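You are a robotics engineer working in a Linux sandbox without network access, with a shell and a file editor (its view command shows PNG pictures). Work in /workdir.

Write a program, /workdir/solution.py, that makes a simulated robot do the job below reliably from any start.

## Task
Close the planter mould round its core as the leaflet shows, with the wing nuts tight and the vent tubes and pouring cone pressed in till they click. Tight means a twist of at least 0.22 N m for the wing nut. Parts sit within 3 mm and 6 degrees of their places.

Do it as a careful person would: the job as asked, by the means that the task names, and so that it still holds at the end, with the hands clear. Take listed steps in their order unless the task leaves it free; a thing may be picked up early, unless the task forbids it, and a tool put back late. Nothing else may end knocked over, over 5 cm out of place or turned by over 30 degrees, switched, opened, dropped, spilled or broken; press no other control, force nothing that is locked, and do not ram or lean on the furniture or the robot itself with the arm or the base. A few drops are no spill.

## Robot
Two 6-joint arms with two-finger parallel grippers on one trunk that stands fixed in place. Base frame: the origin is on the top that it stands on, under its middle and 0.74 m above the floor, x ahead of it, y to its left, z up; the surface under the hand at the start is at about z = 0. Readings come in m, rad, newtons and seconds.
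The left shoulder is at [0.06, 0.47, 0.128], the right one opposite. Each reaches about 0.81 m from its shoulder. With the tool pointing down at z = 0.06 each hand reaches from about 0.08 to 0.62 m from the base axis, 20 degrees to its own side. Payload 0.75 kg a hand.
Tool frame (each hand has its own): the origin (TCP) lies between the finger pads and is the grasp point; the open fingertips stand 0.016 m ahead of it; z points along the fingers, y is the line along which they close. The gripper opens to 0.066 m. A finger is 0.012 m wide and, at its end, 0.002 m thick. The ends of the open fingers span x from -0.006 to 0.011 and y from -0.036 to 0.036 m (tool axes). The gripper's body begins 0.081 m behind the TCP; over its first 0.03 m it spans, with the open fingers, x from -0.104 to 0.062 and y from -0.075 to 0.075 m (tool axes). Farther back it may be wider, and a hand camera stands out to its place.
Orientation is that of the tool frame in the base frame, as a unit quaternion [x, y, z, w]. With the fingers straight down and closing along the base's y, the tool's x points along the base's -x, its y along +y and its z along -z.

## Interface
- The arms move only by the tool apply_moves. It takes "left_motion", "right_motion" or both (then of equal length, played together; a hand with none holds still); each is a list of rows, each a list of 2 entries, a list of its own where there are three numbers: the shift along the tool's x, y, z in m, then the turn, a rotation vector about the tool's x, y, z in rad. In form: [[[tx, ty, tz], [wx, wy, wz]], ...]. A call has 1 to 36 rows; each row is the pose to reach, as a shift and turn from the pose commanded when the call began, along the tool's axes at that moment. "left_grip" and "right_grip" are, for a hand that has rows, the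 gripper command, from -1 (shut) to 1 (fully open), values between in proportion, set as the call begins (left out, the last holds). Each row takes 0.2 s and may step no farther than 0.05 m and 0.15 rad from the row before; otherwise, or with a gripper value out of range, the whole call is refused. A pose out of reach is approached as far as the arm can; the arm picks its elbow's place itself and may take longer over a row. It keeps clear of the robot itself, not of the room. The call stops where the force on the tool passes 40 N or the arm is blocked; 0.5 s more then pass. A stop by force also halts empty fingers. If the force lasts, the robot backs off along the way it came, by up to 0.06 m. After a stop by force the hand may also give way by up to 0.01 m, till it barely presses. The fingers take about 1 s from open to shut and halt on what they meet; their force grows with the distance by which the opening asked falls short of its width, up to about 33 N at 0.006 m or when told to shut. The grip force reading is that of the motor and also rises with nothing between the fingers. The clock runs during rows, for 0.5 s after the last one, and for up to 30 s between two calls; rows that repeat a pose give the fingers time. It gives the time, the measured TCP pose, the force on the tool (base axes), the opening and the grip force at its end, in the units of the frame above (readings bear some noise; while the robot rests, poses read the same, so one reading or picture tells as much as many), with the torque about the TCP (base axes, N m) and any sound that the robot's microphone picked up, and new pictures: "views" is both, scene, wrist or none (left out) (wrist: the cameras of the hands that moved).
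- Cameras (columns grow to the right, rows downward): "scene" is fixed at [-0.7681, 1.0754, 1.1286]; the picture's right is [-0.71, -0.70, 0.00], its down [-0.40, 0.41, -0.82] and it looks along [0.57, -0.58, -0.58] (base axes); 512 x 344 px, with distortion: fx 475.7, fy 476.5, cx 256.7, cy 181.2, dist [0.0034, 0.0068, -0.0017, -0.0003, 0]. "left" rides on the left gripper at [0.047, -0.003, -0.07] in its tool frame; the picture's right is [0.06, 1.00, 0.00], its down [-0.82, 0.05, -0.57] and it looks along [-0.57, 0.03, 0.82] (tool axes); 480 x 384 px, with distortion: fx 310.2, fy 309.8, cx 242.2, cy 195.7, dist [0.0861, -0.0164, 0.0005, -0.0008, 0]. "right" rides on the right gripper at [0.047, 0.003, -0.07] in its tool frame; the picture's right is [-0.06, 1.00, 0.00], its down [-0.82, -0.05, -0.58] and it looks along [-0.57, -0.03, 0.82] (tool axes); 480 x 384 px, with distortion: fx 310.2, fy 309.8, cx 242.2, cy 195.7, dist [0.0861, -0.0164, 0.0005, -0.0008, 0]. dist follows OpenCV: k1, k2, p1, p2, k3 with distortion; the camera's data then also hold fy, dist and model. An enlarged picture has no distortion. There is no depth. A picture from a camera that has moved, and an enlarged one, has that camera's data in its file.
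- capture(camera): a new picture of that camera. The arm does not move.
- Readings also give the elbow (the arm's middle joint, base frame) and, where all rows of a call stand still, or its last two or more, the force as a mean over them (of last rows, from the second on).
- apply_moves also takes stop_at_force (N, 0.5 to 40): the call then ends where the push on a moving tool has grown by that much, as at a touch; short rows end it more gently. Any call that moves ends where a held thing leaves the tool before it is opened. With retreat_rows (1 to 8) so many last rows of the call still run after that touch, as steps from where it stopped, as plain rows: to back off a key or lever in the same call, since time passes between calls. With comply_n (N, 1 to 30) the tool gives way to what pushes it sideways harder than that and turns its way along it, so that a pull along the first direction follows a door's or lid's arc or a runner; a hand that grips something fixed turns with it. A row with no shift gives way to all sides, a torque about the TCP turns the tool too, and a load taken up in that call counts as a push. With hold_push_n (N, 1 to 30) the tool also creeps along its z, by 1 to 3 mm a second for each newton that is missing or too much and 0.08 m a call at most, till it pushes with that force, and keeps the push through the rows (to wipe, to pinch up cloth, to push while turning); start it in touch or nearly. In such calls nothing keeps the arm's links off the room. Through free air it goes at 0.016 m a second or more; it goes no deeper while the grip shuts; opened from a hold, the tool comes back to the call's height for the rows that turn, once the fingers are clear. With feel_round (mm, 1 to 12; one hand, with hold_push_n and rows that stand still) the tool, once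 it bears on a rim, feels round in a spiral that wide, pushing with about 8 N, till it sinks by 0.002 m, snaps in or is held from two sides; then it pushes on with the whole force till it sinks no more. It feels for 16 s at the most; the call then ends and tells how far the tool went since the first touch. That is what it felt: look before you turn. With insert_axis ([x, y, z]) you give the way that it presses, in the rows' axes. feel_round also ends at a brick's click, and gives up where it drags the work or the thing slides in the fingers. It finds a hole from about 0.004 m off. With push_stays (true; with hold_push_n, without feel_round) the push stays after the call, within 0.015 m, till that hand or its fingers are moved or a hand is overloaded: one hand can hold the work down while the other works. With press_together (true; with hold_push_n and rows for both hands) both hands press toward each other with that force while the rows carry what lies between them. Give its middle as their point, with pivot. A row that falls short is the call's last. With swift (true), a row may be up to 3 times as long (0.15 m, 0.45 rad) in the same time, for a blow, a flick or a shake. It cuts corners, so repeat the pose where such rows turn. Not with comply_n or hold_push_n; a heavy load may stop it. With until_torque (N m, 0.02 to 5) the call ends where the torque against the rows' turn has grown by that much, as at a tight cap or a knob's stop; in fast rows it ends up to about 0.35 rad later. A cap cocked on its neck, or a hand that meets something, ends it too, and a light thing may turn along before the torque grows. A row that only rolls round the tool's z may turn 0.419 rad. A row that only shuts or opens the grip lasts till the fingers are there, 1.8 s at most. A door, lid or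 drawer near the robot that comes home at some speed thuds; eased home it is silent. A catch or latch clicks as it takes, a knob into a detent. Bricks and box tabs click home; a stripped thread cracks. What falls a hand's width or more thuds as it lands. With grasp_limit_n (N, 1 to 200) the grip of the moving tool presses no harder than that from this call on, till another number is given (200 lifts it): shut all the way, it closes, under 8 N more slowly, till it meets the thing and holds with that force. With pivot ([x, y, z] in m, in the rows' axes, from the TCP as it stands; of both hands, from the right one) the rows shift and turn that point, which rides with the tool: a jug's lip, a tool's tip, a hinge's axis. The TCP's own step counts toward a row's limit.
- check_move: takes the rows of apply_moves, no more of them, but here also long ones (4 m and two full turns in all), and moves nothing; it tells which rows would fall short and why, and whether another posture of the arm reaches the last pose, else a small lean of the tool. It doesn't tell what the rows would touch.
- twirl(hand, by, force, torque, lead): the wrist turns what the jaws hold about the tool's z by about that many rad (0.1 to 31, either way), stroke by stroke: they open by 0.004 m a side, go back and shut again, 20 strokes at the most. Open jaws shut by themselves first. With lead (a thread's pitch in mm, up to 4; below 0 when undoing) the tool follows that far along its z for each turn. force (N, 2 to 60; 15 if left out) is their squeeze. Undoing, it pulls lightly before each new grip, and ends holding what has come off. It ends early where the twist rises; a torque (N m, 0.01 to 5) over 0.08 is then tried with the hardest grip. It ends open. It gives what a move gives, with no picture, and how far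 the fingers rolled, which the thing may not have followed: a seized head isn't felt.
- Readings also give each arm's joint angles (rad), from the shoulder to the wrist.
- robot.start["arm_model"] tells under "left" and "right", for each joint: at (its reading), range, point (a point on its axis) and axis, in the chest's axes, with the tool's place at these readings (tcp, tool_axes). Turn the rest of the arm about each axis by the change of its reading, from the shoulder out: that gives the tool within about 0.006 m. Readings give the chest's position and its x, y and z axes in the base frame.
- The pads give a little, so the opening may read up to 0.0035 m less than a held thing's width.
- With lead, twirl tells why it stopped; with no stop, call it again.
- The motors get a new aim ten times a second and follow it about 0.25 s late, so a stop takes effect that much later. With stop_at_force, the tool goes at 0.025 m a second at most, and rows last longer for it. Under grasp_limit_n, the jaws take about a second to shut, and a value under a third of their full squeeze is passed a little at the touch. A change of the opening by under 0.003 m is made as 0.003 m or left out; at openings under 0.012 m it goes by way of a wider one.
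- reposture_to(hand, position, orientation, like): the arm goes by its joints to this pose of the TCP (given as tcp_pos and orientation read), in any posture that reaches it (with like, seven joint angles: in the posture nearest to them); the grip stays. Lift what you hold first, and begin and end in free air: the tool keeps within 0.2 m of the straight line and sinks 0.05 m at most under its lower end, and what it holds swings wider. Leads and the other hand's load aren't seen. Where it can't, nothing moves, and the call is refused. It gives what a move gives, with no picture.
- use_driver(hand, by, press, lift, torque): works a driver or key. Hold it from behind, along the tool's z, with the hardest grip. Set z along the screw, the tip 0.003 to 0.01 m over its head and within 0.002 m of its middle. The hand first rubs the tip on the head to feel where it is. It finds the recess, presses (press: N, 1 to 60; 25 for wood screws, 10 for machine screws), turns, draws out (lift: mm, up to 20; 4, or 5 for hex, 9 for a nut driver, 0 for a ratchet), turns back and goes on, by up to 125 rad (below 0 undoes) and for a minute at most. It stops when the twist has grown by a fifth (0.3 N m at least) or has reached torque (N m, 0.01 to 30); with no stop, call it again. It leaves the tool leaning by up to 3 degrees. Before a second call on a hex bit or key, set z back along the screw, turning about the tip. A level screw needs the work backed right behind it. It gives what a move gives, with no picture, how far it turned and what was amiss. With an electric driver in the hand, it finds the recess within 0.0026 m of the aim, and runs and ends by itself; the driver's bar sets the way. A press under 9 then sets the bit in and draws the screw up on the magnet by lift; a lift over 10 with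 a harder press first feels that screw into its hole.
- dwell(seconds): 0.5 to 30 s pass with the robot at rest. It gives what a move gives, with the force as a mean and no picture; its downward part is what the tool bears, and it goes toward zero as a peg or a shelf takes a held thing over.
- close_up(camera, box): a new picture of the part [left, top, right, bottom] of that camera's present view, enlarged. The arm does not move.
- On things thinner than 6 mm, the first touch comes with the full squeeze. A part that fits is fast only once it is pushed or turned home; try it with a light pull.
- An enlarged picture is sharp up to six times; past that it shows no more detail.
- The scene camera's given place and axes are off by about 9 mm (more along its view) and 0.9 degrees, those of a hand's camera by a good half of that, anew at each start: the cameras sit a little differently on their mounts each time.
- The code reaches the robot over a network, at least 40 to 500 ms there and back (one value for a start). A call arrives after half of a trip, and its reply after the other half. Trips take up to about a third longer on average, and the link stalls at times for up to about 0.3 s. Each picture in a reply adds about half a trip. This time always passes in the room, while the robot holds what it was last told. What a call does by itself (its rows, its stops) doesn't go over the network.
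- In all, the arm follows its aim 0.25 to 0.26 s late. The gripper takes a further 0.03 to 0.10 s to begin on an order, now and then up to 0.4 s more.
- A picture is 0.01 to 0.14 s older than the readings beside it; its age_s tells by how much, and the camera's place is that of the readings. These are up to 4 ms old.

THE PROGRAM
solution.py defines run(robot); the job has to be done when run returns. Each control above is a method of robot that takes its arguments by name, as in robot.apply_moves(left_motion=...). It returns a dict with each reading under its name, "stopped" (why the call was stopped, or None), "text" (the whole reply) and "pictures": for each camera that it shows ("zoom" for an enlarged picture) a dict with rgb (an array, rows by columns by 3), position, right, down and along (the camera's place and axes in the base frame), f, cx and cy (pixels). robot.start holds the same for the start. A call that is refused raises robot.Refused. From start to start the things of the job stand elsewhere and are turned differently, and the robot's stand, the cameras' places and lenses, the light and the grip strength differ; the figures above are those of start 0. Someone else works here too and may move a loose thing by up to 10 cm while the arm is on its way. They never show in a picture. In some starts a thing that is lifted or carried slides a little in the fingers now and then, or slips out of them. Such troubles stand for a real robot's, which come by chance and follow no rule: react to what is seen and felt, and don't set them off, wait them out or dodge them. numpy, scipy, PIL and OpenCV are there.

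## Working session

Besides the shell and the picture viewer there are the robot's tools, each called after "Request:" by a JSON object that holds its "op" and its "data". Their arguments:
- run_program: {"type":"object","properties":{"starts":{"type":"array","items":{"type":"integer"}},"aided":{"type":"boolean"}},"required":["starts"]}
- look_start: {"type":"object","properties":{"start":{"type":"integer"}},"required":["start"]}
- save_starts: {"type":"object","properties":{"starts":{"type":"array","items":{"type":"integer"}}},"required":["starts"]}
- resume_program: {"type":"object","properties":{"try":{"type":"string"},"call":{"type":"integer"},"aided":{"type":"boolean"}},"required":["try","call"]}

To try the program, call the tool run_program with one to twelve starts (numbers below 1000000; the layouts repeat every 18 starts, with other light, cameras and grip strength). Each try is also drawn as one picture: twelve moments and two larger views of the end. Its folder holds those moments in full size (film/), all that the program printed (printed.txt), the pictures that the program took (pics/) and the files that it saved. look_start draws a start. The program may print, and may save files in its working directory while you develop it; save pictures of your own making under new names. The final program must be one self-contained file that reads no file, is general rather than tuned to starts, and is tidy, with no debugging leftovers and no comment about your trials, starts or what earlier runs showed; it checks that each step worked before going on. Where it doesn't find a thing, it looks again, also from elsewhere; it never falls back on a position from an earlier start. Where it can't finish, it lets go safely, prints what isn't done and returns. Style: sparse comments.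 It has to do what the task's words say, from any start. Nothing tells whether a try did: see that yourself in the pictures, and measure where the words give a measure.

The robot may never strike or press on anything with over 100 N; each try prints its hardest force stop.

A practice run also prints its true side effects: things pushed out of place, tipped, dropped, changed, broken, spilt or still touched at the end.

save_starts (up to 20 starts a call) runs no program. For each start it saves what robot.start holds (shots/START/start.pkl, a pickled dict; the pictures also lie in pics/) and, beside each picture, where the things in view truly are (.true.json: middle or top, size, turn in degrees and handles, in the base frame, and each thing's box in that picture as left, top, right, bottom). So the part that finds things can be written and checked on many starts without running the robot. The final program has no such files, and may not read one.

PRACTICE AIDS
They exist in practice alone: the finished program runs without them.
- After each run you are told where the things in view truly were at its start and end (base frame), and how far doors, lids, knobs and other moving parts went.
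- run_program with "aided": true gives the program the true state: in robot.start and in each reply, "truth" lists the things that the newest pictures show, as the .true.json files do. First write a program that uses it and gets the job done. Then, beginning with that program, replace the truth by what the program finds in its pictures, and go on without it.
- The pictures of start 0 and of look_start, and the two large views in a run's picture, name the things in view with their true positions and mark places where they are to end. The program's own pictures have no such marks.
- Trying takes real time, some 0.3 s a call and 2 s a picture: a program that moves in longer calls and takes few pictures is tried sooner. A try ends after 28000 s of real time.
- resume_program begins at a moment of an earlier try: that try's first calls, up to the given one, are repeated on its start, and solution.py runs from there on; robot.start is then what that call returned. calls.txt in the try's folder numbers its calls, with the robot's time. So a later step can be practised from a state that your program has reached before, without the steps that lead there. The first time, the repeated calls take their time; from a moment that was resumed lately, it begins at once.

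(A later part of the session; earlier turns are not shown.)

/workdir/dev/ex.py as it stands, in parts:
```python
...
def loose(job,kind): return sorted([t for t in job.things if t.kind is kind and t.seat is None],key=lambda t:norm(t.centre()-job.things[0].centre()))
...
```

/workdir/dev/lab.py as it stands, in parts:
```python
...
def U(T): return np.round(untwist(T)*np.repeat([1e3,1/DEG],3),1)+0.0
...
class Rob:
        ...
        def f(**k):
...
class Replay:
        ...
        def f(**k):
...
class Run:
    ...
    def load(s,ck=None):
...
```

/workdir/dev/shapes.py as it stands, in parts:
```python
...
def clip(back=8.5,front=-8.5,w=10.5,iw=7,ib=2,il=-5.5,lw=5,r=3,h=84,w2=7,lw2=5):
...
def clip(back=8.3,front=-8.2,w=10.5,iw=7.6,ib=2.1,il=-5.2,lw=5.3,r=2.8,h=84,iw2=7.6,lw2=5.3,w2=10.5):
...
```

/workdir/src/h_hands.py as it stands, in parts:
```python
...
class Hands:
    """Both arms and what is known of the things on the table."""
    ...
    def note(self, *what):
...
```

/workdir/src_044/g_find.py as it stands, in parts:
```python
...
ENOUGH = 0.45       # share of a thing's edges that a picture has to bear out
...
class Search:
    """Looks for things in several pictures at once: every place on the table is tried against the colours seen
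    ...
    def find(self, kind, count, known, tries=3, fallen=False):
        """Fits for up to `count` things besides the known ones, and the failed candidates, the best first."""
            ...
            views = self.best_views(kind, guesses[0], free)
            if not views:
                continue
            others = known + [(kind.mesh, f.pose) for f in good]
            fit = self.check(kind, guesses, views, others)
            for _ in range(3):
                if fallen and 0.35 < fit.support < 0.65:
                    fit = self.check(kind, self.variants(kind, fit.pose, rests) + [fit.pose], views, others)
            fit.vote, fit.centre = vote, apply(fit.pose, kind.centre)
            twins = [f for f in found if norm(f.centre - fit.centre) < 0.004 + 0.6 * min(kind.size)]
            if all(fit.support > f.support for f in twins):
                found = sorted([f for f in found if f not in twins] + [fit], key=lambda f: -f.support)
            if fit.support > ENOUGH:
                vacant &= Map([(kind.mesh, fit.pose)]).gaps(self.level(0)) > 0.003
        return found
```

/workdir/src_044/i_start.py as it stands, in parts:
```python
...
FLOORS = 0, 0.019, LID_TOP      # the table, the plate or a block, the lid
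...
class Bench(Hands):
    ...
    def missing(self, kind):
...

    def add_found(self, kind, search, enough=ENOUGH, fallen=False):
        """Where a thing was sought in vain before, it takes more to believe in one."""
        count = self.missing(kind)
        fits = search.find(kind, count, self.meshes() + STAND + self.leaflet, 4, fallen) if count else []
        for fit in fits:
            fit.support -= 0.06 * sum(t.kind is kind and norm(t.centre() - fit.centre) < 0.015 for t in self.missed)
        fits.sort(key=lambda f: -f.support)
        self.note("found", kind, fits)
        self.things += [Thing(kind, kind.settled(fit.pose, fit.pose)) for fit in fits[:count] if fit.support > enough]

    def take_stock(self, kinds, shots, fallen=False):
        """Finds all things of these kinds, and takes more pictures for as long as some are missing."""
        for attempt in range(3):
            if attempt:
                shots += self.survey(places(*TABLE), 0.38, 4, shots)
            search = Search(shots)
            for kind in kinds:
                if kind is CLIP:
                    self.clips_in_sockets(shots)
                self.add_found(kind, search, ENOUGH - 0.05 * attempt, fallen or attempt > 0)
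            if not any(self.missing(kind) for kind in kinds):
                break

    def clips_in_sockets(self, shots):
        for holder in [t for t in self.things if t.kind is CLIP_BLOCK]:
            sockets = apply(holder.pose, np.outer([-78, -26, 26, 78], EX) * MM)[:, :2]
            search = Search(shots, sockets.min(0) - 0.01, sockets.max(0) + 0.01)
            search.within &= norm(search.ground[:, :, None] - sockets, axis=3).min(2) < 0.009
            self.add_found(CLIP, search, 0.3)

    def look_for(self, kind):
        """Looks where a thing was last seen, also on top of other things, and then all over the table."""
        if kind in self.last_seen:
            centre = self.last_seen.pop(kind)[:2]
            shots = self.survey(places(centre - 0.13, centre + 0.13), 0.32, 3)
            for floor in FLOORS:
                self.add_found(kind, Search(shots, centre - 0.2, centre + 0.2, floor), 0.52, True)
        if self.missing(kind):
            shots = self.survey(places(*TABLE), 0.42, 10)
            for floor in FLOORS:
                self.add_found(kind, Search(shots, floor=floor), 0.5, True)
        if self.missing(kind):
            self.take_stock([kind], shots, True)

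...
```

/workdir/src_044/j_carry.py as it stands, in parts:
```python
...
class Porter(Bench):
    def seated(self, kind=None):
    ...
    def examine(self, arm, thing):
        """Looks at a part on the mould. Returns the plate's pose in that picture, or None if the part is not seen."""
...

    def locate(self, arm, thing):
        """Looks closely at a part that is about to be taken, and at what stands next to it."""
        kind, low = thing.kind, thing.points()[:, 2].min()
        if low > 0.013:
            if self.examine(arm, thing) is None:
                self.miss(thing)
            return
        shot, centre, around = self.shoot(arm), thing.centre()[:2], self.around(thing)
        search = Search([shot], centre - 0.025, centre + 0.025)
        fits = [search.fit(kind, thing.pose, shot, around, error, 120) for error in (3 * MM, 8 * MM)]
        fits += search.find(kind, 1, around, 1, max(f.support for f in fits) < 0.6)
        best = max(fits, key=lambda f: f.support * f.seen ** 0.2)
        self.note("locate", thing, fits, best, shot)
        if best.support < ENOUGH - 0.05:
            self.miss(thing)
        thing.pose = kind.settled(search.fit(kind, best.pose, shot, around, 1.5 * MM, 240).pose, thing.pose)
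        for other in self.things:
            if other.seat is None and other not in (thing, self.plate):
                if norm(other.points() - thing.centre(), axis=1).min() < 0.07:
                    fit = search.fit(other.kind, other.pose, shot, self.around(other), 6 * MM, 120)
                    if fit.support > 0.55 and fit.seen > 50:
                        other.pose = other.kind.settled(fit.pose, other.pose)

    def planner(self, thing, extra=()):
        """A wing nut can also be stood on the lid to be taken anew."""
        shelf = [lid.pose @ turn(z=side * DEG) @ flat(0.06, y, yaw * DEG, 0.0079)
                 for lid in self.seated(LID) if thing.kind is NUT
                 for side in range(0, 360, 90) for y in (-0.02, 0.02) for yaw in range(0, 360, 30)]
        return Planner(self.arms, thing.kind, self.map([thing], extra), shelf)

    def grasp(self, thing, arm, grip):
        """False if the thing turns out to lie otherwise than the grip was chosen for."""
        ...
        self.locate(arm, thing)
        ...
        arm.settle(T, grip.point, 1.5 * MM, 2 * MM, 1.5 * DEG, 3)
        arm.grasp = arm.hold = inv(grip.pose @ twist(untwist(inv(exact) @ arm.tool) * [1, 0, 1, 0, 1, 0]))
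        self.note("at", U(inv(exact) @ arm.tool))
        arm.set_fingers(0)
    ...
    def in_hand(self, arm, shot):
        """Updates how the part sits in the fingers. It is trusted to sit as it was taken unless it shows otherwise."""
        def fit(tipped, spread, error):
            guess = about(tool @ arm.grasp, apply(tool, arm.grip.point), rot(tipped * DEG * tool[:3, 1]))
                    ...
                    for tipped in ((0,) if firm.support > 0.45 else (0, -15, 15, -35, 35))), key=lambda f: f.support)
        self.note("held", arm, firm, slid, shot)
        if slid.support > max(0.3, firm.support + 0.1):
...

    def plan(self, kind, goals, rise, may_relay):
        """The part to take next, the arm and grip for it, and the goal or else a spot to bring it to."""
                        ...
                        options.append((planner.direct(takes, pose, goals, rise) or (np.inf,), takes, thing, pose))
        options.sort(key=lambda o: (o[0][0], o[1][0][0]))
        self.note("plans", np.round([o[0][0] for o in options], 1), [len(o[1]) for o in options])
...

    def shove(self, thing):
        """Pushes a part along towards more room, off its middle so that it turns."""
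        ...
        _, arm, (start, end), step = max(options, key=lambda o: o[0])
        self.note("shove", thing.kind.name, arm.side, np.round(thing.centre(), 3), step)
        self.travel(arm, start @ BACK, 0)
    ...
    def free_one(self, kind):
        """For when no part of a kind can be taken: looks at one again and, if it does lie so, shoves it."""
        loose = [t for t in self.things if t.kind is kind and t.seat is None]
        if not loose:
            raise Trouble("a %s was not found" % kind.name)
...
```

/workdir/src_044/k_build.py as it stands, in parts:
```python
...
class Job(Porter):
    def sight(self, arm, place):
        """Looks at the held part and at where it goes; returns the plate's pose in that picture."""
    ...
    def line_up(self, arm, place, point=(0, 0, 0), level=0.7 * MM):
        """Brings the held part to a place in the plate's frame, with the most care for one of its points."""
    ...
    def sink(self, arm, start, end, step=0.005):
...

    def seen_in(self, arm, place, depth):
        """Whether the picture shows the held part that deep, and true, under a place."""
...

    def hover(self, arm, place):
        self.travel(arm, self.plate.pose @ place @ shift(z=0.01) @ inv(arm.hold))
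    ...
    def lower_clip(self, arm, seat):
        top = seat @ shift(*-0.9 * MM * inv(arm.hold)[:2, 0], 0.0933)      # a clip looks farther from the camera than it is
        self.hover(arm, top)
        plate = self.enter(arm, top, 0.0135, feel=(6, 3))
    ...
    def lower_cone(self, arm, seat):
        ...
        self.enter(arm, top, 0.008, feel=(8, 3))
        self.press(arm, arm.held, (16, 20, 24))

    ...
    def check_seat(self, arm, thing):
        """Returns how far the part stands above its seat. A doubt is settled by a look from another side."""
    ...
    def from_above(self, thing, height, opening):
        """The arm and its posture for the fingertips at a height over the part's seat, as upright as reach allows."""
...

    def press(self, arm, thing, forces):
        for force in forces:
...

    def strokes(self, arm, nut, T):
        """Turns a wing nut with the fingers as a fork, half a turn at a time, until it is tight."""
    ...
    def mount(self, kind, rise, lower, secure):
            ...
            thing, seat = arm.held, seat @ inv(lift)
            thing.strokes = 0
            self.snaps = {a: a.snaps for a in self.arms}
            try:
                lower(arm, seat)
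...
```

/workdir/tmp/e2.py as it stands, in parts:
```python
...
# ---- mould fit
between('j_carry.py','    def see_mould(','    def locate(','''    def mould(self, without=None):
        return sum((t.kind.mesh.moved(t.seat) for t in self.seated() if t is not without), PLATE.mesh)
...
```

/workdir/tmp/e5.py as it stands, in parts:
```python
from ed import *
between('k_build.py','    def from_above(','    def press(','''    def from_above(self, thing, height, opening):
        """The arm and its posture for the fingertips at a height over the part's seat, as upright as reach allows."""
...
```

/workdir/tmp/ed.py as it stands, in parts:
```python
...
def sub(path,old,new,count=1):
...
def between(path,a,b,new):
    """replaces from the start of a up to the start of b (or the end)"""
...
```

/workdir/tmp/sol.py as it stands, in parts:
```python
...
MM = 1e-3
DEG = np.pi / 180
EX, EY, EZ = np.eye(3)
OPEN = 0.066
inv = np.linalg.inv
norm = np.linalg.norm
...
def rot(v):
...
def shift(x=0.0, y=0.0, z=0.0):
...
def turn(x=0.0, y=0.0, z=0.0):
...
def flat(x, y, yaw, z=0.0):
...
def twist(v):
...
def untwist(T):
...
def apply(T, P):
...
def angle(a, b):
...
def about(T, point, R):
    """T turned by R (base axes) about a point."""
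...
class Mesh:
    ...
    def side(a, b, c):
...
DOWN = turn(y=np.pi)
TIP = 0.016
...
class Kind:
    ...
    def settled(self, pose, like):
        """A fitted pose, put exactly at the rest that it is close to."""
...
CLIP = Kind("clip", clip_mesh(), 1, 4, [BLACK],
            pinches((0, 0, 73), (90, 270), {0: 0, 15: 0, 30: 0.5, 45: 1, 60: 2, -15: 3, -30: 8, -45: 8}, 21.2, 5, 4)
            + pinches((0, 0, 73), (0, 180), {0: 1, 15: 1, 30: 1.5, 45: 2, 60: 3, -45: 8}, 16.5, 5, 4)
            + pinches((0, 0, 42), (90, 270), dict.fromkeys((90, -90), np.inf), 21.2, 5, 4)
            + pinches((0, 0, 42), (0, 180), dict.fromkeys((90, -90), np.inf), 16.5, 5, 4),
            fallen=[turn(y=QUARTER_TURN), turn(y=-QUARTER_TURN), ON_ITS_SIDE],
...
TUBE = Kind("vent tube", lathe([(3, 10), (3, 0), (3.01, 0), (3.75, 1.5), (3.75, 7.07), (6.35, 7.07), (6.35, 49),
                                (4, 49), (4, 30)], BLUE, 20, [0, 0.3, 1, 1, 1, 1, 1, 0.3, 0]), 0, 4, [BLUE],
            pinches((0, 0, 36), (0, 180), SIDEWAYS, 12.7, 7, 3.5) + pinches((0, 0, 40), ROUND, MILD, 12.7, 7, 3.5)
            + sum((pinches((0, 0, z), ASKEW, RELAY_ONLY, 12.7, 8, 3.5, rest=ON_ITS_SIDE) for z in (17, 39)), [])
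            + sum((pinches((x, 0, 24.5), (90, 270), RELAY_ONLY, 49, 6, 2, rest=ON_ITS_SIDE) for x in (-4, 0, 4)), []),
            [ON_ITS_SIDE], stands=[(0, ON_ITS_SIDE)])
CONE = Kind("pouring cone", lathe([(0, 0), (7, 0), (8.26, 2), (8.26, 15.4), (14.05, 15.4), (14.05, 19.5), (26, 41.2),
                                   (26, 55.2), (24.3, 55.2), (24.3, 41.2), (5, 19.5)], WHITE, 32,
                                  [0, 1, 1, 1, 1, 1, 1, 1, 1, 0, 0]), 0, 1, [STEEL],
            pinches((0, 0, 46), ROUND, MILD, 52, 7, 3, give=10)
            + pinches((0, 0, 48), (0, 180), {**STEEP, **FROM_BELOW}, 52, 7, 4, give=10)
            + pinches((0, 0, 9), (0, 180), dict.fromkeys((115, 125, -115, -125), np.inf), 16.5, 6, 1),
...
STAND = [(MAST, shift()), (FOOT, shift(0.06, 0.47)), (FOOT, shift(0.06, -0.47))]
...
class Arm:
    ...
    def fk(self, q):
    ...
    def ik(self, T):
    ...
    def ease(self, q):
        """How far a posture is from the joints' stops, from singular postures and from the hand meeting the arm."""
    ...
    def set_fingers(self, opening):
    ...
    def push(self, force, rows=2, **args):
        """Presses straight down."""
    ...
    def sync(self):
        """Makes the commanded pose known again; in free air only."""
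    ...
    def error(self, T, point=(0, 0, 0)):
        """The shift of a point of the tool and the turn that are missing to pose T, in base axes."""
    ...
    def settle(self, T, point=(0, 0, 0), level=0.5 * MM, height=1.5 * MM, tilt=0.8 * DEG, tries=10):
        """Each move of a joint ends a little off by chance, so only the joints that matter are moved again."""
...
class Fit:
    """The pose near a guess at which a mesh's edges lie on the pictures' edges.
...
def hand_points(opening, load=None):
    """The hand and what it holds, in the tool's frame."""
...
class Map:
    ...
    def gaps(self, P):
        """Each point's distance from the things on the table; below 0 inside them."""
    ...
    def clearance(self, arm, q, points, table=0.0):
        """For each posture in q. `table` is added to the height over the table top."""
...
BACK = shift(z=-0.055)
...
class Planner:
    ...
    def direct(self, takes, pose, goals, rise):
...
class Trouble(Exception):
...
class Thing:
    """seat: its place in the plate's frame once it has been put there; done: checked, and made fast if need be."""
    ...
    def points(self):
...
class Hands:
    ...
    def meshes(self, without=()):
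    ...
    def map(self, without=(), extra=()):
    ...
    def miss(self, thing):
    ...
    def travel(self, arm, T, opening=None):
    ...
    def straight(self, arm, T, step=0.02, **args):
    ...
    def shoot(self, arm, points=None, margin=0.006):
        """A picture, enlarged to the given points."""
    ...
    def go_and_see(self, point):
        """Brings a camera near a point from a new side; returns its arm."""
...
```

```bash
cd /workdir/tmp; cat > e45b.py <<'E'
from ed import *
between('k_build.py','    def seen_in(self','    def hover(self','''    def seen_in(self, arm, place, depth, felt):
        """Whether the picture shows the held part upright and, unless that was felt, so deep and true under a place."""
        plate = self.sight(arm, place)
        off = inv(plate @ place) @ arm.tool @ arm.hold
        self.note("seen in", U(off), felt)
        return angle(off[:3, 2], EZ) < 15 * DEG and (felt or off[2, 3] < -depth and norm(off[:2, 3]) < 0.0018)

    def enter(self, arm, place, depth, point=(0, 0, 0), level=0.7 * MM, feel=None):
        """Lines the part up at a place and gets it down by `depth` at least, by feel if need be.

        After a push the readings make the part seem up to 3 mm deeper than a picture shows it.
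        """
        for attempt in range(5):
            plate = self.line_up(arm, place, point, level)
            start, lead = plate @ place, 0.007 if feel else depth + 0.004
            gone = lead - self.sink(arm, start, start @ shift(z=-lead), 0.004)
            if feel or gone < depth and attempt:
                force, width = feel or (8, 4)
                arm.push(force, feel_round=width + min(attempt, 3))
                gone = -self.height(arm, start)
            self.note("gone", round(gone / MM, 1))
            inside = gone > depth and norm(arm.error(start @ inv(arm.hold), apply(arm.hold, point))[:2]) < 0.006
            if feel and depth - 0.002 < gone < 0.03:
                inside = self.seen_in(arm, place, depth - 0.003, inside)
            if inside:
                return plate
            low = arm.tool
            self.straight(arm, shift(z=gone + 0.008) @ low, 0.01)
            if feel and arm.tool[2, 3] < low[2, 3] + 0.003:     # it has caught on
                self.note("caught on")
                self.straight(arm, low, 0.01, touching=True)
                return plate
            arm.sync()
        raise Trouble("the %s did not go in" % arm.held.kind.name)

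''')
sub('k_build.py','self.press(arm, arm.held, (16, 20, 24))','self.press(arm, (16, 20, 24))')
between('k_build.py','    def press(self','    def strokes(self','''    def unclicked(self):
        """How many of the tubes and the cone that are in, or going in, have not clicked or have popped out again."""
        parts = self.seated(TUBE) + self.seated(CONE) + [arm.held for arm in self.arms if arm.held]
        return max(0, len(parts) - self.sounds.count("snap") + self.sounds.count("pop"))

    def press(self, arm, forces):
        for force in forces:
            if self.unclicked():
                arm.push(force, 7)
                self.note("pressed", force, np.round(arm.tool[:3, 3] / MM, 1), arm.force, arm.gap)

    def press_home(self, thing, pinch):
        """Presses on a tube or the cone, held between the fingers or with their tips; returns the arm that did it."""
        height, opening = (0.0365, 0.027) if pinch else (0.053, 0.006) if thing.kind is TUBE else (0.04, 0.016)
        arm, q = self.from_above(thing, height, opening)
        self.travel(arm, arm.fk(q) @ BACK, opening if pinch else OPEN)
        self.check_seat(arm, thing)
        T = arm.fk(q) @ shift(-0.0025)
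        T[:2, 3] += (apply(thing.pose, height * EZ) - apply(arm.fk(q), TIP * EZ))[:2]
        self.straight(arm, T @ shift(z=-0.02), opening=opening)
        self.straight(arm, T, 0.01)
        arm.settle(T, (0, 0, TIP), 1 * MM, 2 * MM, 1.5 * DEG, 4)
        if pinch:
            arm.set_fingers(0)
        self.press(arm, (16, 20) if pinch else (20, 25, 30))
        arm.set_fingers(opening)
        self.straight(arm, arm.tool @ BACK)
        thing.pose = self.plate.pose @ thing.seat
        return arm

    def click(self, arm, thing):
        """Presses a tube or the cone home and, once one has been heard to pop out, the others as well."""
        others = [t for t in self.seated(TUBE) + self.seated(CONE) if t is not thing]
        for attempt, part in product(range(3), [thing] + others):
            if self.unclicked() and (part is thing or "pop" in self.sounds):
                arm = self.press_home(part, part.kind is TUBE and not attempt)
        if self.unclicked():
            thing.seat = None
            raise Trouble("a %s did not click" % thing.kind.name)
        self.check_seat(arm, thing)

''')
sub('k_build.py','''            thing.strokes = 0
            self.snaps = {a: a.snaps for a in self.arms}
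''','''            thing.strokes, thing.done = 0, False
''')
sub('k_build.py','''        top = seat @ shift(*-0.9 * MM * inv(arm.hold)[:2, 0], 0.0933)      # a clip looks farther from the camera than it is
''','''        nearer = -0.9 * MM * inv(arm.hold)[:2, 0]       # a clip looks farther from the camera than it is
        top = seat @ shift(*nearer, 0.0933)
''')

between('j_carry.py','    def locate(self','    def planner(self','''    def make_out(self, arm, thing, margin):
        """Looks closely at a loose part and at what stands next to it; False if it is not seen for sure.

        A tube has to look better by a margin than it would with its ends swapped.
        """
        def score(fit):
            return fit.support * fit.seen ** 0.2

        if thing.points()[:, 2].min() > 0.013:
            return self.examine(arm, thing) is not None
        kind, shot, centre, around = thing.kind, self.shoot(arm), thing.centre()[:2], self.around(thing)
        search = Search([shot], centre - 0.025, centre + 0.025)
        fits = [search.fit(kind, thing.pose, shot, around, error, 120) for error in (3 * MM, 8 * MM)]
        fits += search.find(kind, 1, around, 1, max(f.support for f in fits) < 0.6)
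        best = max(fits, key=score)
        swapped = [search.fit(kind, best.pose @ shift(z=z * MM) @ turn(x=np.pi), shot, around, 3 * MM, 120)
                   for z in (42, 49, 56) if kind is TUBE]
        doubt = any(abs(max(f.support for f in swapped) - best.support) < margin for _ in swapped)
        best = max([best] + swapped, key=score)
        self.note("locate", thing, fits + swapped, best, shot)
        if best.support < ENOUGH - 0.05:
            return False
        thing.pose = kind.settled(search.fit(kind, best.pose, shot, around, 1.5 * MM, 240).pose, thing.pose)
        for other in self.things:
            if other.seat is None and other not in (thing, self.plate):
                if norm(other.points() - thing.centre(), axis=1).min() < 0.07:
                    fit = search.fit(other.kind, other.pose, shot, self.around(other), 6 * MM, 120)
                    if fit.support > 0.55 and fit.seen > 50:
                        other.pose = other.kind.settled(fit.pose, other.pose)
        return not doubt

    def locate(self, arm, thing):
        """Makes sure how a part lies, if need be with a look from another side."""
        if not self.make_out(arm, thing, 0.08):
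            start, opening = arm.tool, arm.gap
            if not self.make_out(self.go_and_see(thing.centre()), thing, 0):
                self.miss(thing)
            self.travel(arm, start, opening)

''')
sub('j_carry.py','''doubt = any(abs(max(f.support for f in swapped) - best.support) < margin for _ in swapped)''',
 '''doubt = swapped and abs(max(f.support for f in swapped) - best.support) < margin''')
sub('j_carry.py','''        arm.grasp = arm.hold = inv(grip.pose @ twist(untwist(inv(exact) @ arm.tool) * [1, 0, 1, 0, 1, 0]))
''','''        arm.taken = inv(grip.pose @ twist(untwist(inv(exact) @ arm.tool) * [1, 0, 1, 0, 1, 0]))
        arm.grasp = arm.hold = arm.taken
''')
between('j_carry.py','        def fit(tipped, spread, error):','        self.note("held"','''        def fit(grasp, tipped=0, spread=(1, 0.6, 1, 1, 1.5, 1), error=2 * MM):
            guess = about(tool @ grasp, apply(tool, arm.grip.point), rot(tipped * DEG * tool[:3, 1]))
            return Fit(thing.kind.mesh, guess, [shot], tool, spread, error, self.around(thing))

        thing, tool = arm.held, shot.tool()
        grasps = [arm.taken] if arm.grasp is arm.taken else [arm.taken, arm.grasp]
        firm, arm.grasp = max(((fit(grasp), grasp) for grasp in grasps), key=lambda o: o[0].support)
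        slid = max((fit(arm.grasp, tipped, (6, 1, 6, 3, 12, 3), 6 * MM)
                    for tipped in ((0,) if firm.support > 0.45 else (0, -15, 15, -35, 35))), key=lambda f: f.support)
''')
between('j_carry.py','    def plan(self','        options.sort(','''    def loose(self, kind):
        """The parts to choose from. Any that lie on the mould are in the way and come first."""
        parts = [t for t in self.things if t.kind is kind and t.seat is None]
        return [t for t in parts if abs(apply(inv(self.plate.pose), t.centre())[:2]).max() < 0.105] or parts

    def plan(self, kind, goals, rise, may_relay):
        """The part to take next, the arm and grip for it, and the goal or else a spot to bring it to."""
        options = []
        for thing in self.loose(kind):
            planner = self.planner(thing)
            for pose in thing.pose @ np.array(kind.flips):
                takes = planner.takes(pose, thing.failed)
                if takes:
                    options.append((planner.direct(takes, pose, goals, rise) or (np.inf,), takes, thing, pose))
''')
between('j_carry.py','    def shove(self','        self.note("shove"','''    def shoves(self, thing):
        """Ways to push a part towards more room, off its middle so that it turns: (cost, arm, tool poses, step)."""
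        P, others = thing.points(), self.map([thing])
        ring = np.array([[r * np.cos(a), r * np.sin(a), 0.015] for r in (0.06, 0.11) for a in range(19)])
        for yaw in range(0, 360, 20):
            way = flat(*thing.centre()[:2], yaw * DEG, max(0, P[:, 2].min()))
            local, step = apply(inv(way), P), 0.04 * way[:3, 0]
            if min(others.gaps(P + k * step + 0.003 * EZ).min() for k in (0.5, 1)) < 0.001:
                continue
            room = others.gaps(way[:3, 3] + step + ring).clip(0).mean()
            for y, aside, back, roll in product(np.ptp(local[:, 1]) * np.array([-0.3, 0.3]), (0, -20, 20, -40, 40),
                                                (0, 25), range(0, 360, 90)):
                x = local[abs(local[:, 1] - y) < 0.012, 0].min()
                hand = turn(aside * DEG, -back * DEG) @ turn(z=roll * DEG) @ DOWN @ shift(z=-TIP)
                tools = np.array([way @ shift(x + d, y, 0.004) @ hand for d in (-0.022, 0, 0.018, 0.035)])
                cost = 1e-4 * (abs(aside) + back) + self.chance.uniform(0, 0.005) - room
                yield from ((cost, arm, tools, step) for arm in self.arms)

    def shove(self, thing):
        hand, everything, others = hand_points(0), self.map(), self.map([thing])
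        for _, arm, tools, step in sorted(self.shoves(thing), key=lambda o: o[0]):
            q = arm.ik(np.r_[tools, tools @ BACK])
            if arm.ease(q).min() > 0.05 and min(everything.clearance(arm, q[:1], hand, 0.02).min(),
                                                others.clearance(arm, q, hand, 0.02).min()) > 0.003:
                break
        else:
            raise Trouble("a %s lies where it cannot be taken" % thing.kind.name)
        start, end = tools[0], tools[-1]
''')
sub('j_carry.py','''        loose = [t for t in self.things if t.kind is kind and t.seat is None]
        if not loose:''','''        loose = self.loose(kind)
        if not loose:''')

between('i_start.py','    def add_found(self','    def take_stock(self','''    def add_found(self, kind, searches, enough=ENOUGH, fallen=False):
        """Adds what the best of the searches finds. Where a thing was sought in vain, it takes more to believe in one."""
        count, known = self.missing(kind), self.meshes() + STAND + self.leaflet
        results = [search.find(kind, count, known, 4, fallen) for search in searches if count]
        for fit in sum(results, []):
            fit.support -= 0.06 * sum(t.kind is kind and norm(t.centre() - fit.centre) < 0.015 for t in self.missed)
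        fits = max(results, key=lambda fits: max([f.support for f in fits], default=0), default=[])
        fits.sort(key=lambda f: -f.support)
        self.note("found", kind, fits)
        self.things += [Thing(kind, kind.settled(fit.pose, fit.pose)) for fit in fits[:count] if fit.support > enough]

''')
sub('i_start.py','self.add_found(kind, search, ENOUGH - 0.05','self.add_found(kind, [search], ENOUGH - 0.05')
sub('i_start.py','self.add_found(CLIP, search, 0.3)','self.add_found(CLIP, [search], 0.3)')
sub('i_start.py','''            for floor in FLOORS:
                self.add_found(kind, Search(shots, centre - 0.2, centre + 0.2, floor), 0.52, True)
''','''            self.add_found(kind, [Search(shots, centre - 0.2, centre + 0.2, floor) for floor in FLOORS], 0.52, True)
''')
sub('i_start.py','''            for floor in FLOORS:
                self.add_found(kind, Search(shots, floor=floor), 0.5, True)
''','''            self.add_found(kind, [Search(shots, floor=floor) for floor in FLOORS], 0.5, True)
''')
sub('g_find.py','''            fit.vote, fit.centre = vote, apply(fit.pose, kind.centre)
''','''            fit.vote, fit.centre = vote, apply(fit.pose, kind.centre)
            if self.floor and heights.gaps(np.r_[fit.centre[:2], self.floor - 0.004]) > 0:
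                continue
''')
E
python e45b.py; cd ../dev; python build.py /workdir/tmp/sol.py; python flakes.py /workdir/tmp/sol.py; awk 'length>120{print FILENAME": "FNR": "length}' /workdir/tmp/sol.py; cat t_take.py | head -30
```

```text
/workdir/tmp/sol.py 2290 lines; longest 124
unused local a in lathe
unused local offset in roll
unused local error in __init__
unused local share in __init__
unused local cameras in residuals
unused local C in silhouette
unused local score in votes
unused local centre in variants
unused local scatter in variants
unused local maps in find
unused local scores in find
unused local near in find
unused local held in meshes
unused local pose in place_leaflet
unused local known in add_found
unused local guess in examine
unused local around in examine
unused local tilt in examine
unused local x in shoves
unused local hand in shoves
unused local trouble in recover
unused local spot in from_above
unused local trouble in build
unused globals ['k', 'run']
unused methods []
unused attrs ['force', 'misfit', 'squeeze', 't']
/workdir/tmp/sol.py: 1260: 124
/workdir/tmp/sol.py: 1261: 121
/workdir/tmp/sol.py: 1565: 122
/workdir/tmp/sol.py: 1697: 124
from lab import *
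os.chdir('/workdir/tmp'); ims=[]
for f in sorted(glob.glob('stock_*.pkl')):
    job=pickle.load(open(f,'rb'))
    job.fixtures=[(LEAFLET.mesh,T) for m,T in job.fixtures]
    for t in job.things:
        t.pose=t.kind.settled(t.pose,t.pose)
        if t.kind in (NUT,TUBE,CONE):
            pl=Planner(job.arms,t.kind,job.map([t]+[x for x in job.things if x.kind in (LID,CORE,QUARTER,CLIP)]))
            tk=pl.takes(t.pose)
            if tk and tk[0][0]<3 and (t.kind is not NUT or any(g.width>.03 for c,a,g in tk)): continue
            rows=[]
            for arm in job.arms:
                for g in t.kind.grips:
                    T=t.pose@g.pose
                    if T[2,2]<-.55 and abs(T[2,1])<.2 and (t.kind is not NUT or g.width>.03):
                        q=arm.ik(np.array([T,T@BACK,shift(z=.06)@T])); e=arm.ease(q).min(); gap=pl.obstacles.clearance(arm,q[:2],hand_points(g.opening),.02).min()
                        e>-.19 and rows.append((min(e*50,gap*1e3),arm.side[0],round(e,2),round(gap*1e3),round(T[2,2],2),g.width))
            rows.sort(reverse=True); print(len(ims),f[15:-4],t.kind.name,np.round(t.centre(),2),tk and round(tk[0][0],1),[tuple(map(lambda x:x.item() if hasattr(x,'item') else x,r[1:])) for r in rows[:1]])
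            im=cv2.imread('top_%s.png'%f[6:-4]); G=np.mgrid[.72:-.08:-.001,.66:-.66:-.001].transpose(1,2,0)
            for z,c in ((0,(0,0,255)),(.1,(255,0,255))):
                m=(pl.obstacles.gaps(np.dstack([G,np.full(G.shape[:2],z)]))<=0).astype(np.uint8); im[m>cv2.erode(m,np.ones((3,3)))]=c
            u,v=int((.66-t.centre()[1])*1e3),int((.72-t.centre()[0])*1e3); im=np.pad(im,((90,90),(90,90),(0,0))); ims.append(cv2.resize(im[v:v+180,u:u+180],(250,250)))
montage(ims,6,'m.png')
```

```bash
cd /workdir/dev; cat t_fall.py; ls ../runs/044_start25/*.pkl; nproc; free -g | head -2; for d in ../runs/04[1-4]_*; do grep -H -B3 -A3 "went missing" $d/o.txt | grep -E "went missing|found" | cut -c9-150; done | head -70
```

```text
from lab import *
import sys
rng=np.random.default_rng(1)
kinds=[KINDS[k] for k in sys.argv[1].split(',')]; N=int(sys.argv[2]); deep=len(sys.argv)>3
RISE={CORE:.04,QUARTER:.12,CLIP:.09,NUT:.03,TUBE:.03,CONE:.05}
CK={CORE:0,QUARTER:2,CLIP:5,NUT:10,TUBE:14,CONE:18}
for kind in kinds:
  for ri,rest in enumerate(kind.rests[:2 if kind in (NUT,TUBE,CONE) else 1]+kind.fallen):
    res=[]; t0=time.time()
    for run in ('042_start1','043_start23','043_start26','043_start33','043_start34'):
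        job=pickle.load(open('/workdir/runs/%s/ck_%d.pkl'%(run,CK[kind]),'rb'))
        own=[t for t in job.things if t.kind is kind and t.seat is None]
        for k in range(N):
            th=own[k%len(own)]; old=th.pose; m=job.map([th])
            for _ in range(200):
                c=th.centre()[:2]+rng.normal(size=2)*.035
                pose=flat(*c,rng.uniform(0,6.28))@rest
                if m.gaps(apply(pose,kind.points)).min()>0: break
            else: continue
            pl=job.planner(th); ok=0
            for flip in kind.flips:
                takes=pl.takes(pose@flip)
                if takes:
                    ok=max(ok,1)
                    if deep:
                        goals=job.plate.pose@np.array(job.open_seats(kind))@shift(z=.025 if kind is CLIP else 0)
                        if pl.direct(takes,pose@flip,goals,RISE[kind]) or pl.relay(takes,goals,RISE[kind]): ok=2; break
            res.append(ok)
    res=np.array(res); print(kind.name,ri,'up',rest[2,:3].round(2),'n',len(res),'takes %.2f'%(res>0).mean(),'plan %.2f'%(res>1).mean(),'%.0fs'%(time.time()-t0),flush=True)
../runs/044_start25/ck_0.pkl
../runs/044_start25/ck_1.pkl
../runs/044_start25/ck_10.pkl
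../runs/044_start25/ck_11.pkl
../runs/044_start25/ck_11_402.pkl
../runs/044_start25/ck_12.pkl
../runs/044_start25/ck_13.pkl
../runs/044_start25/ck_13_536.pkl
../runs/044_start25/ck_13_538.pkl
../runs/044_start25/ck_13_540.pkl
../runs/044_start25/ck_13_542.pkl
../runs/044_start25/ck_13_544.pkl
../runs/044_start25/ck_13_546.pkl
../runs/044_start25/ck_13_548.pkl
../runs/044_start25/ck_13_550.pkl
../runs/044_start25/ck_2.pkl
../runs/044_start25/ck_3.pkl
../runs/044_start25/ck_4.pkl
../runs/044_start25/ck_5.pkl
../runs/044_start25/ck_6.pkl
../runs/044_start25/ck_7.pkl
../runs/044_start25/ck_8.pkl
../runs/044_start25/ck_9.pkl
../runs/044_start25/log.pkl
../runs/044_start25/start.pkl
2
               total        used        free      shared  buff/cache   available
Mem:               3           0           3           0           0           3
041_start1/o.txt:  TROUBLE a vent tube went missing
041_start10/o.txt:  TROUBLE a pouring cone went missing
041_start10/o.txt-  found pouring cone 0.84 (0.39,-0.48)|0.53 (0.55,-0.50)
041_start10/o.txt:  TROUBLE a pouring cone went missing
041_start10/o.txt-  found pouring cone 0.22 (0.16,0.14)|0.14 (0.16,0.20)
041_start10/o.txt:  TROUBLE a wing nut went missing
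041_start10/o.txt-  found wing nut 0.57 (0.49,0.03)|0.45 (0.44,-0.09)|0.44 (0.41,0.01)|0.26 (0.37,-0.11)
041_start10/o.txt:  TROUBLE a wing nut went missing
041_start10/o.txt-  found wing nut 0.44 (0.44,-0.09)|0.41 (0.41,0.18)|0.40 (0.30,-0.13)
041_start10/o.txt-  found wing nut 0.60 (0.61,-0.22)|0.53 (0.01,0.07)|0.51 (0.13,0.20)|0.45 (0.44,-0.09)
041_start6/o.txt:  TROUBLE a wing nut went missing
041_start6/o.txt-  found wing nut 0.92 (0.20,-0.46)
042_start15/o.txt:  trouble in recover a clip went missing
042_start15/o.txt-  found clip 0.67 (0.35,0.15)|0.57 (0.34,0.19)|0.56 (0.24,0.20)|0.32 (0.28,0.12)
042_start15/o.txt:  TROUBLE a clip went missing
042_start15/o.txt-  found clip 0.53 (0.41,-0.01)|0.46 (0.39,-0.02)|0.40 (0.43,0.00)|0.32 (0.40,0.02)
043_start23/o.txt:  TROUBLE a wing nut went missing
043_start23/o.txt-  found wing nut 0.77 (0.29,-0.19)
043_start23/o.txt:  TROUBLE a wing nut went missing
043_start23/o.txt-  found wing nut 0.76 (0.25,-0.09)
043_start27/o.txt:  TROUBLE a clip went missing
043_start27/o.txt-  found clip 0.56 (0.18,0.20)|0.47 (0.35,0.13)|0.37 (0.35,0.11)|0.31 (0.14,0.22)
043_start27/o.txt:  TROUBLE a clip went missing
043_start27/o.txt-  found clip 0.69 (0.17,0.29)|0.28 (0.15,0.33)
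043_start27/o.txt:  trouble in recover a wing nut went missing
043_start27/o.txt-  found wing nut 0.59 (0.19,0.19)|0.46 (0.17,0.19)|0.46 (0.14,0.19)|0.29 (0.12,0.20)
043_start27/o.txt:  TROUBLE a wing nut went missing
043_start27/o.txt-  found wing nut 0.64 (0.12,0.40)|0.52 (0.36,0.01)|0.48 (0.33,0.01)|0.43 (0.13,0.38)
043_start27/o.txt:  TROUBLE a wing nut went missing
043_start27/o.txt-  found wing nut 0.47 (0.25,0.43)|0.47 (0.30,0.21)|0.46 (0.00,0.38)|0.45 (0.17,0.20)|0.32 (0.16,0.21)
043_start27/o.txt-  found wing nut 0.59 (0.13,0.19)|0.51 (0.18,0.20)|0.46 (0.12,0.39)|0.44 (0.16,0.21)|0.41 (0.14,0.41)
043_start27/o.txt:  TROUBLE a wing nut went missing
043_start27/o.txt-  found wing nut 0.52 (-0.08,0.11)|0.48 (0.05,0.36)|0.48 (-0.07,0.19)|0.33 (-0.07,0.21)|0.32 (-0.06,0.28)
043_start27/o.txt:  TROUBLE a wing nut went missing
043_start27/o.txt:    raise Trouble("a %s went missing" % thing.kind.name)
043_start27/o.txt:eng.Trouble: a wing nut went missing
043_start31/o.txt:  TROUBLE a quarter went missing
043_start31/o.txt-  found quarter 0.75 (0.28,0.22)
043_start31/o.txt:  TROUBLE a quarter went missing
043_start31/o.txt-  found quarter 0.67 (0.19,0.16)|0.17 (0.24,0.18)
043_start33/o.txt:  TROUBLE a wing nut went missing
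043_start33/o.txt-  found wing nut 0.78 (0.06,-0.33)
043_start34/o.txt:  TROUBLE a vent tube went missing
043_start34/o.txt-  found vent tube 0.78 (0.20,0.07)
043_start34/o.txt:  TROUBLE a vent tube went missing
043_start34/o.txt-  found vent tube 0.76 (0.21,0.05)
043_start34/o.txt:  TROUBLE a vent tube went missing
043_start34/o.txt-  found vent tube 0.74 (0.23,-0.08)
044_start18/o.txt:  TROUBLE a lid went missing
044_start18/o.txt-  found lid 0.68 (0.24,-0.17)
044_start24/o.txt:  TROUBLE a core went missing
044_start24/o.txt-  found core 0.74 (0.48,-0.00)
044_start25/o.txt:  TROUBLE a wing nut went missing
044_start25/o.txt-  found wing nut 0.67 (0.29,0.14)
044_start28/o.txt:  TROUBLE a vent tube went missing
044_start28/o.txt-  found vent tube 0.75 (0.22,-0.11)
044_start30/o.txt:  TROUBLE a lid went missing
044_start30/o.txt-  found lid 0.67 (0.29,-0.19)
044_start40/o.txt:  TROUBLE a vent tube went missing
044_start40/o.txt-  found vent tube 0.83 (0.36,0.04)
044_start40/o.txt:  TROUBLE a pouring cone went missing
044_start40/o.txt-  found pouring cone 0.47 (0.48,-0.45)
044_start40/o.txt:  TROUBLE a pouring cone went missing
044_start40/o.txt-  found pouring cone 0.49 (0.49,-0.45)|0.17 (0.65,-0.25)
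044_start40/o.txt:  TROUBLE a pouring cone went missing
044_start40/o.txt-  found pouring cone 0.54 (0.47,-0.45)|0.21 (0.43,-0.47)
044_start40/o.txt:  TROUBLE a pouring cone went missing
044_start40/o.txt-  found pouring cone 0.51 (0.48,-0.45)
044_start40/o.txt:  TROUBLE a pouring cone went missing
044_start40/o.txt-  found pouring cone 0.52 (0.48,-0.45)|0.19 (0.60,-0.26)
```

```bash
cd /workdir/dev; cat > t_near.py <<'E'
from lab import *
import sys
Hands.note=lambda *a:None
def can_shove(job,th):
    hand, everything, others = hand_points(0), job.map(), job.map([th])
    for c, arm, tools, step in sorted(job.shoves(th), key=lambda o: o[0]):
        q = arm.ik(np.r_[tools, tools @ BACK])
        if arm.ease(q).min() > 0.05 and min(everything.clearance(arm, q[:1], hand, 0.02).min(), others.clearance(arm, q, hand, 0.02).min()) > 0.003:
            return arm.side,step,tools[0][:3,2]
if __name__=='__main__':
  job=pickle.load(open('/workdir/runs/044_start25/ck_13_550.pkl','rb'))
  for th in job.loose(NUT):
    t0=time.time(); print(apply(inv(job.plate.pose),th.centre()),th.centre(),len(job.planner(th).takes(th.pose)),can_shove(job,th),time.time()-t0)
  rng=np.random.default_rng(1)
  CK={CLIP:7,NUT:12,TUBE:16,CONE:18}
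  for kind in (NUT,TUBE,CLIP,CONE):
    res=[]; t0=time.time()
    for run in ('044_start18','044_start20','044_start24','044_start28','044_start35'):
        job=pickle.load(open('/workdir/runs/%s/ck_%d.pkl'%(run,CK[kind]),'rb'))
        th=job.loose(kind)[0]; m=job.map([th])
        for k in range(6):
            for _ in range(300):
                rests=kind.rests[1:2]*(kind is not CLIP)+kind.fallen*(kind is not CONE); rest=rests[rng.integers(len(rests))]
                c=rng.uniform(-.15,.15,2); on=abs(c).max()<.1
                pose=job.plate.pose@flat(*c,rng.uniform(0,6.28),.0185*on)@rest
                if m.gaps(apply(pose,kind.points)).min()>0 and abs(c).max()>.075: break
            th.pose=pose; takes=any(job.planner(th).takes(pose@f) for f in kind.flips)
            r=2 if takes else 1 if can_shove(job,th) else 0; res.append(r)
            if not r: print('   none',run[-2:],np.round(c*1e3),np.round(th.centre()*1e3))
    print(kind.name,np.bincount(res,minlength=3),'%.0fs'%(time.time()-t0),flush=True)
E
timeout 560 python t_near.py
```

```text
[0.1222 0.0219 0.0071] [0.2927 0.1435 0.0071] 0 ('left', array([-0.0376,  0.0137,  0.    ]), array([-0.2198, -0.604 , -0.766 ])) 0.6390120983123779
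   none 18 [-138.    9.] [41. 75.  9.]
   none 24 [-145.   -2.] [107.  47.   9.]
   none 24 [150. -71.] [393. -53.   9.]
wing nut [ 3  5 22] 6s
   none 20 [100. -43.] [390. -39.  25.]
vent tube [ 1  1 28] 6s
clip [ 0 13 17] 5s
pouring cone [ 0  2 28] 3s
```

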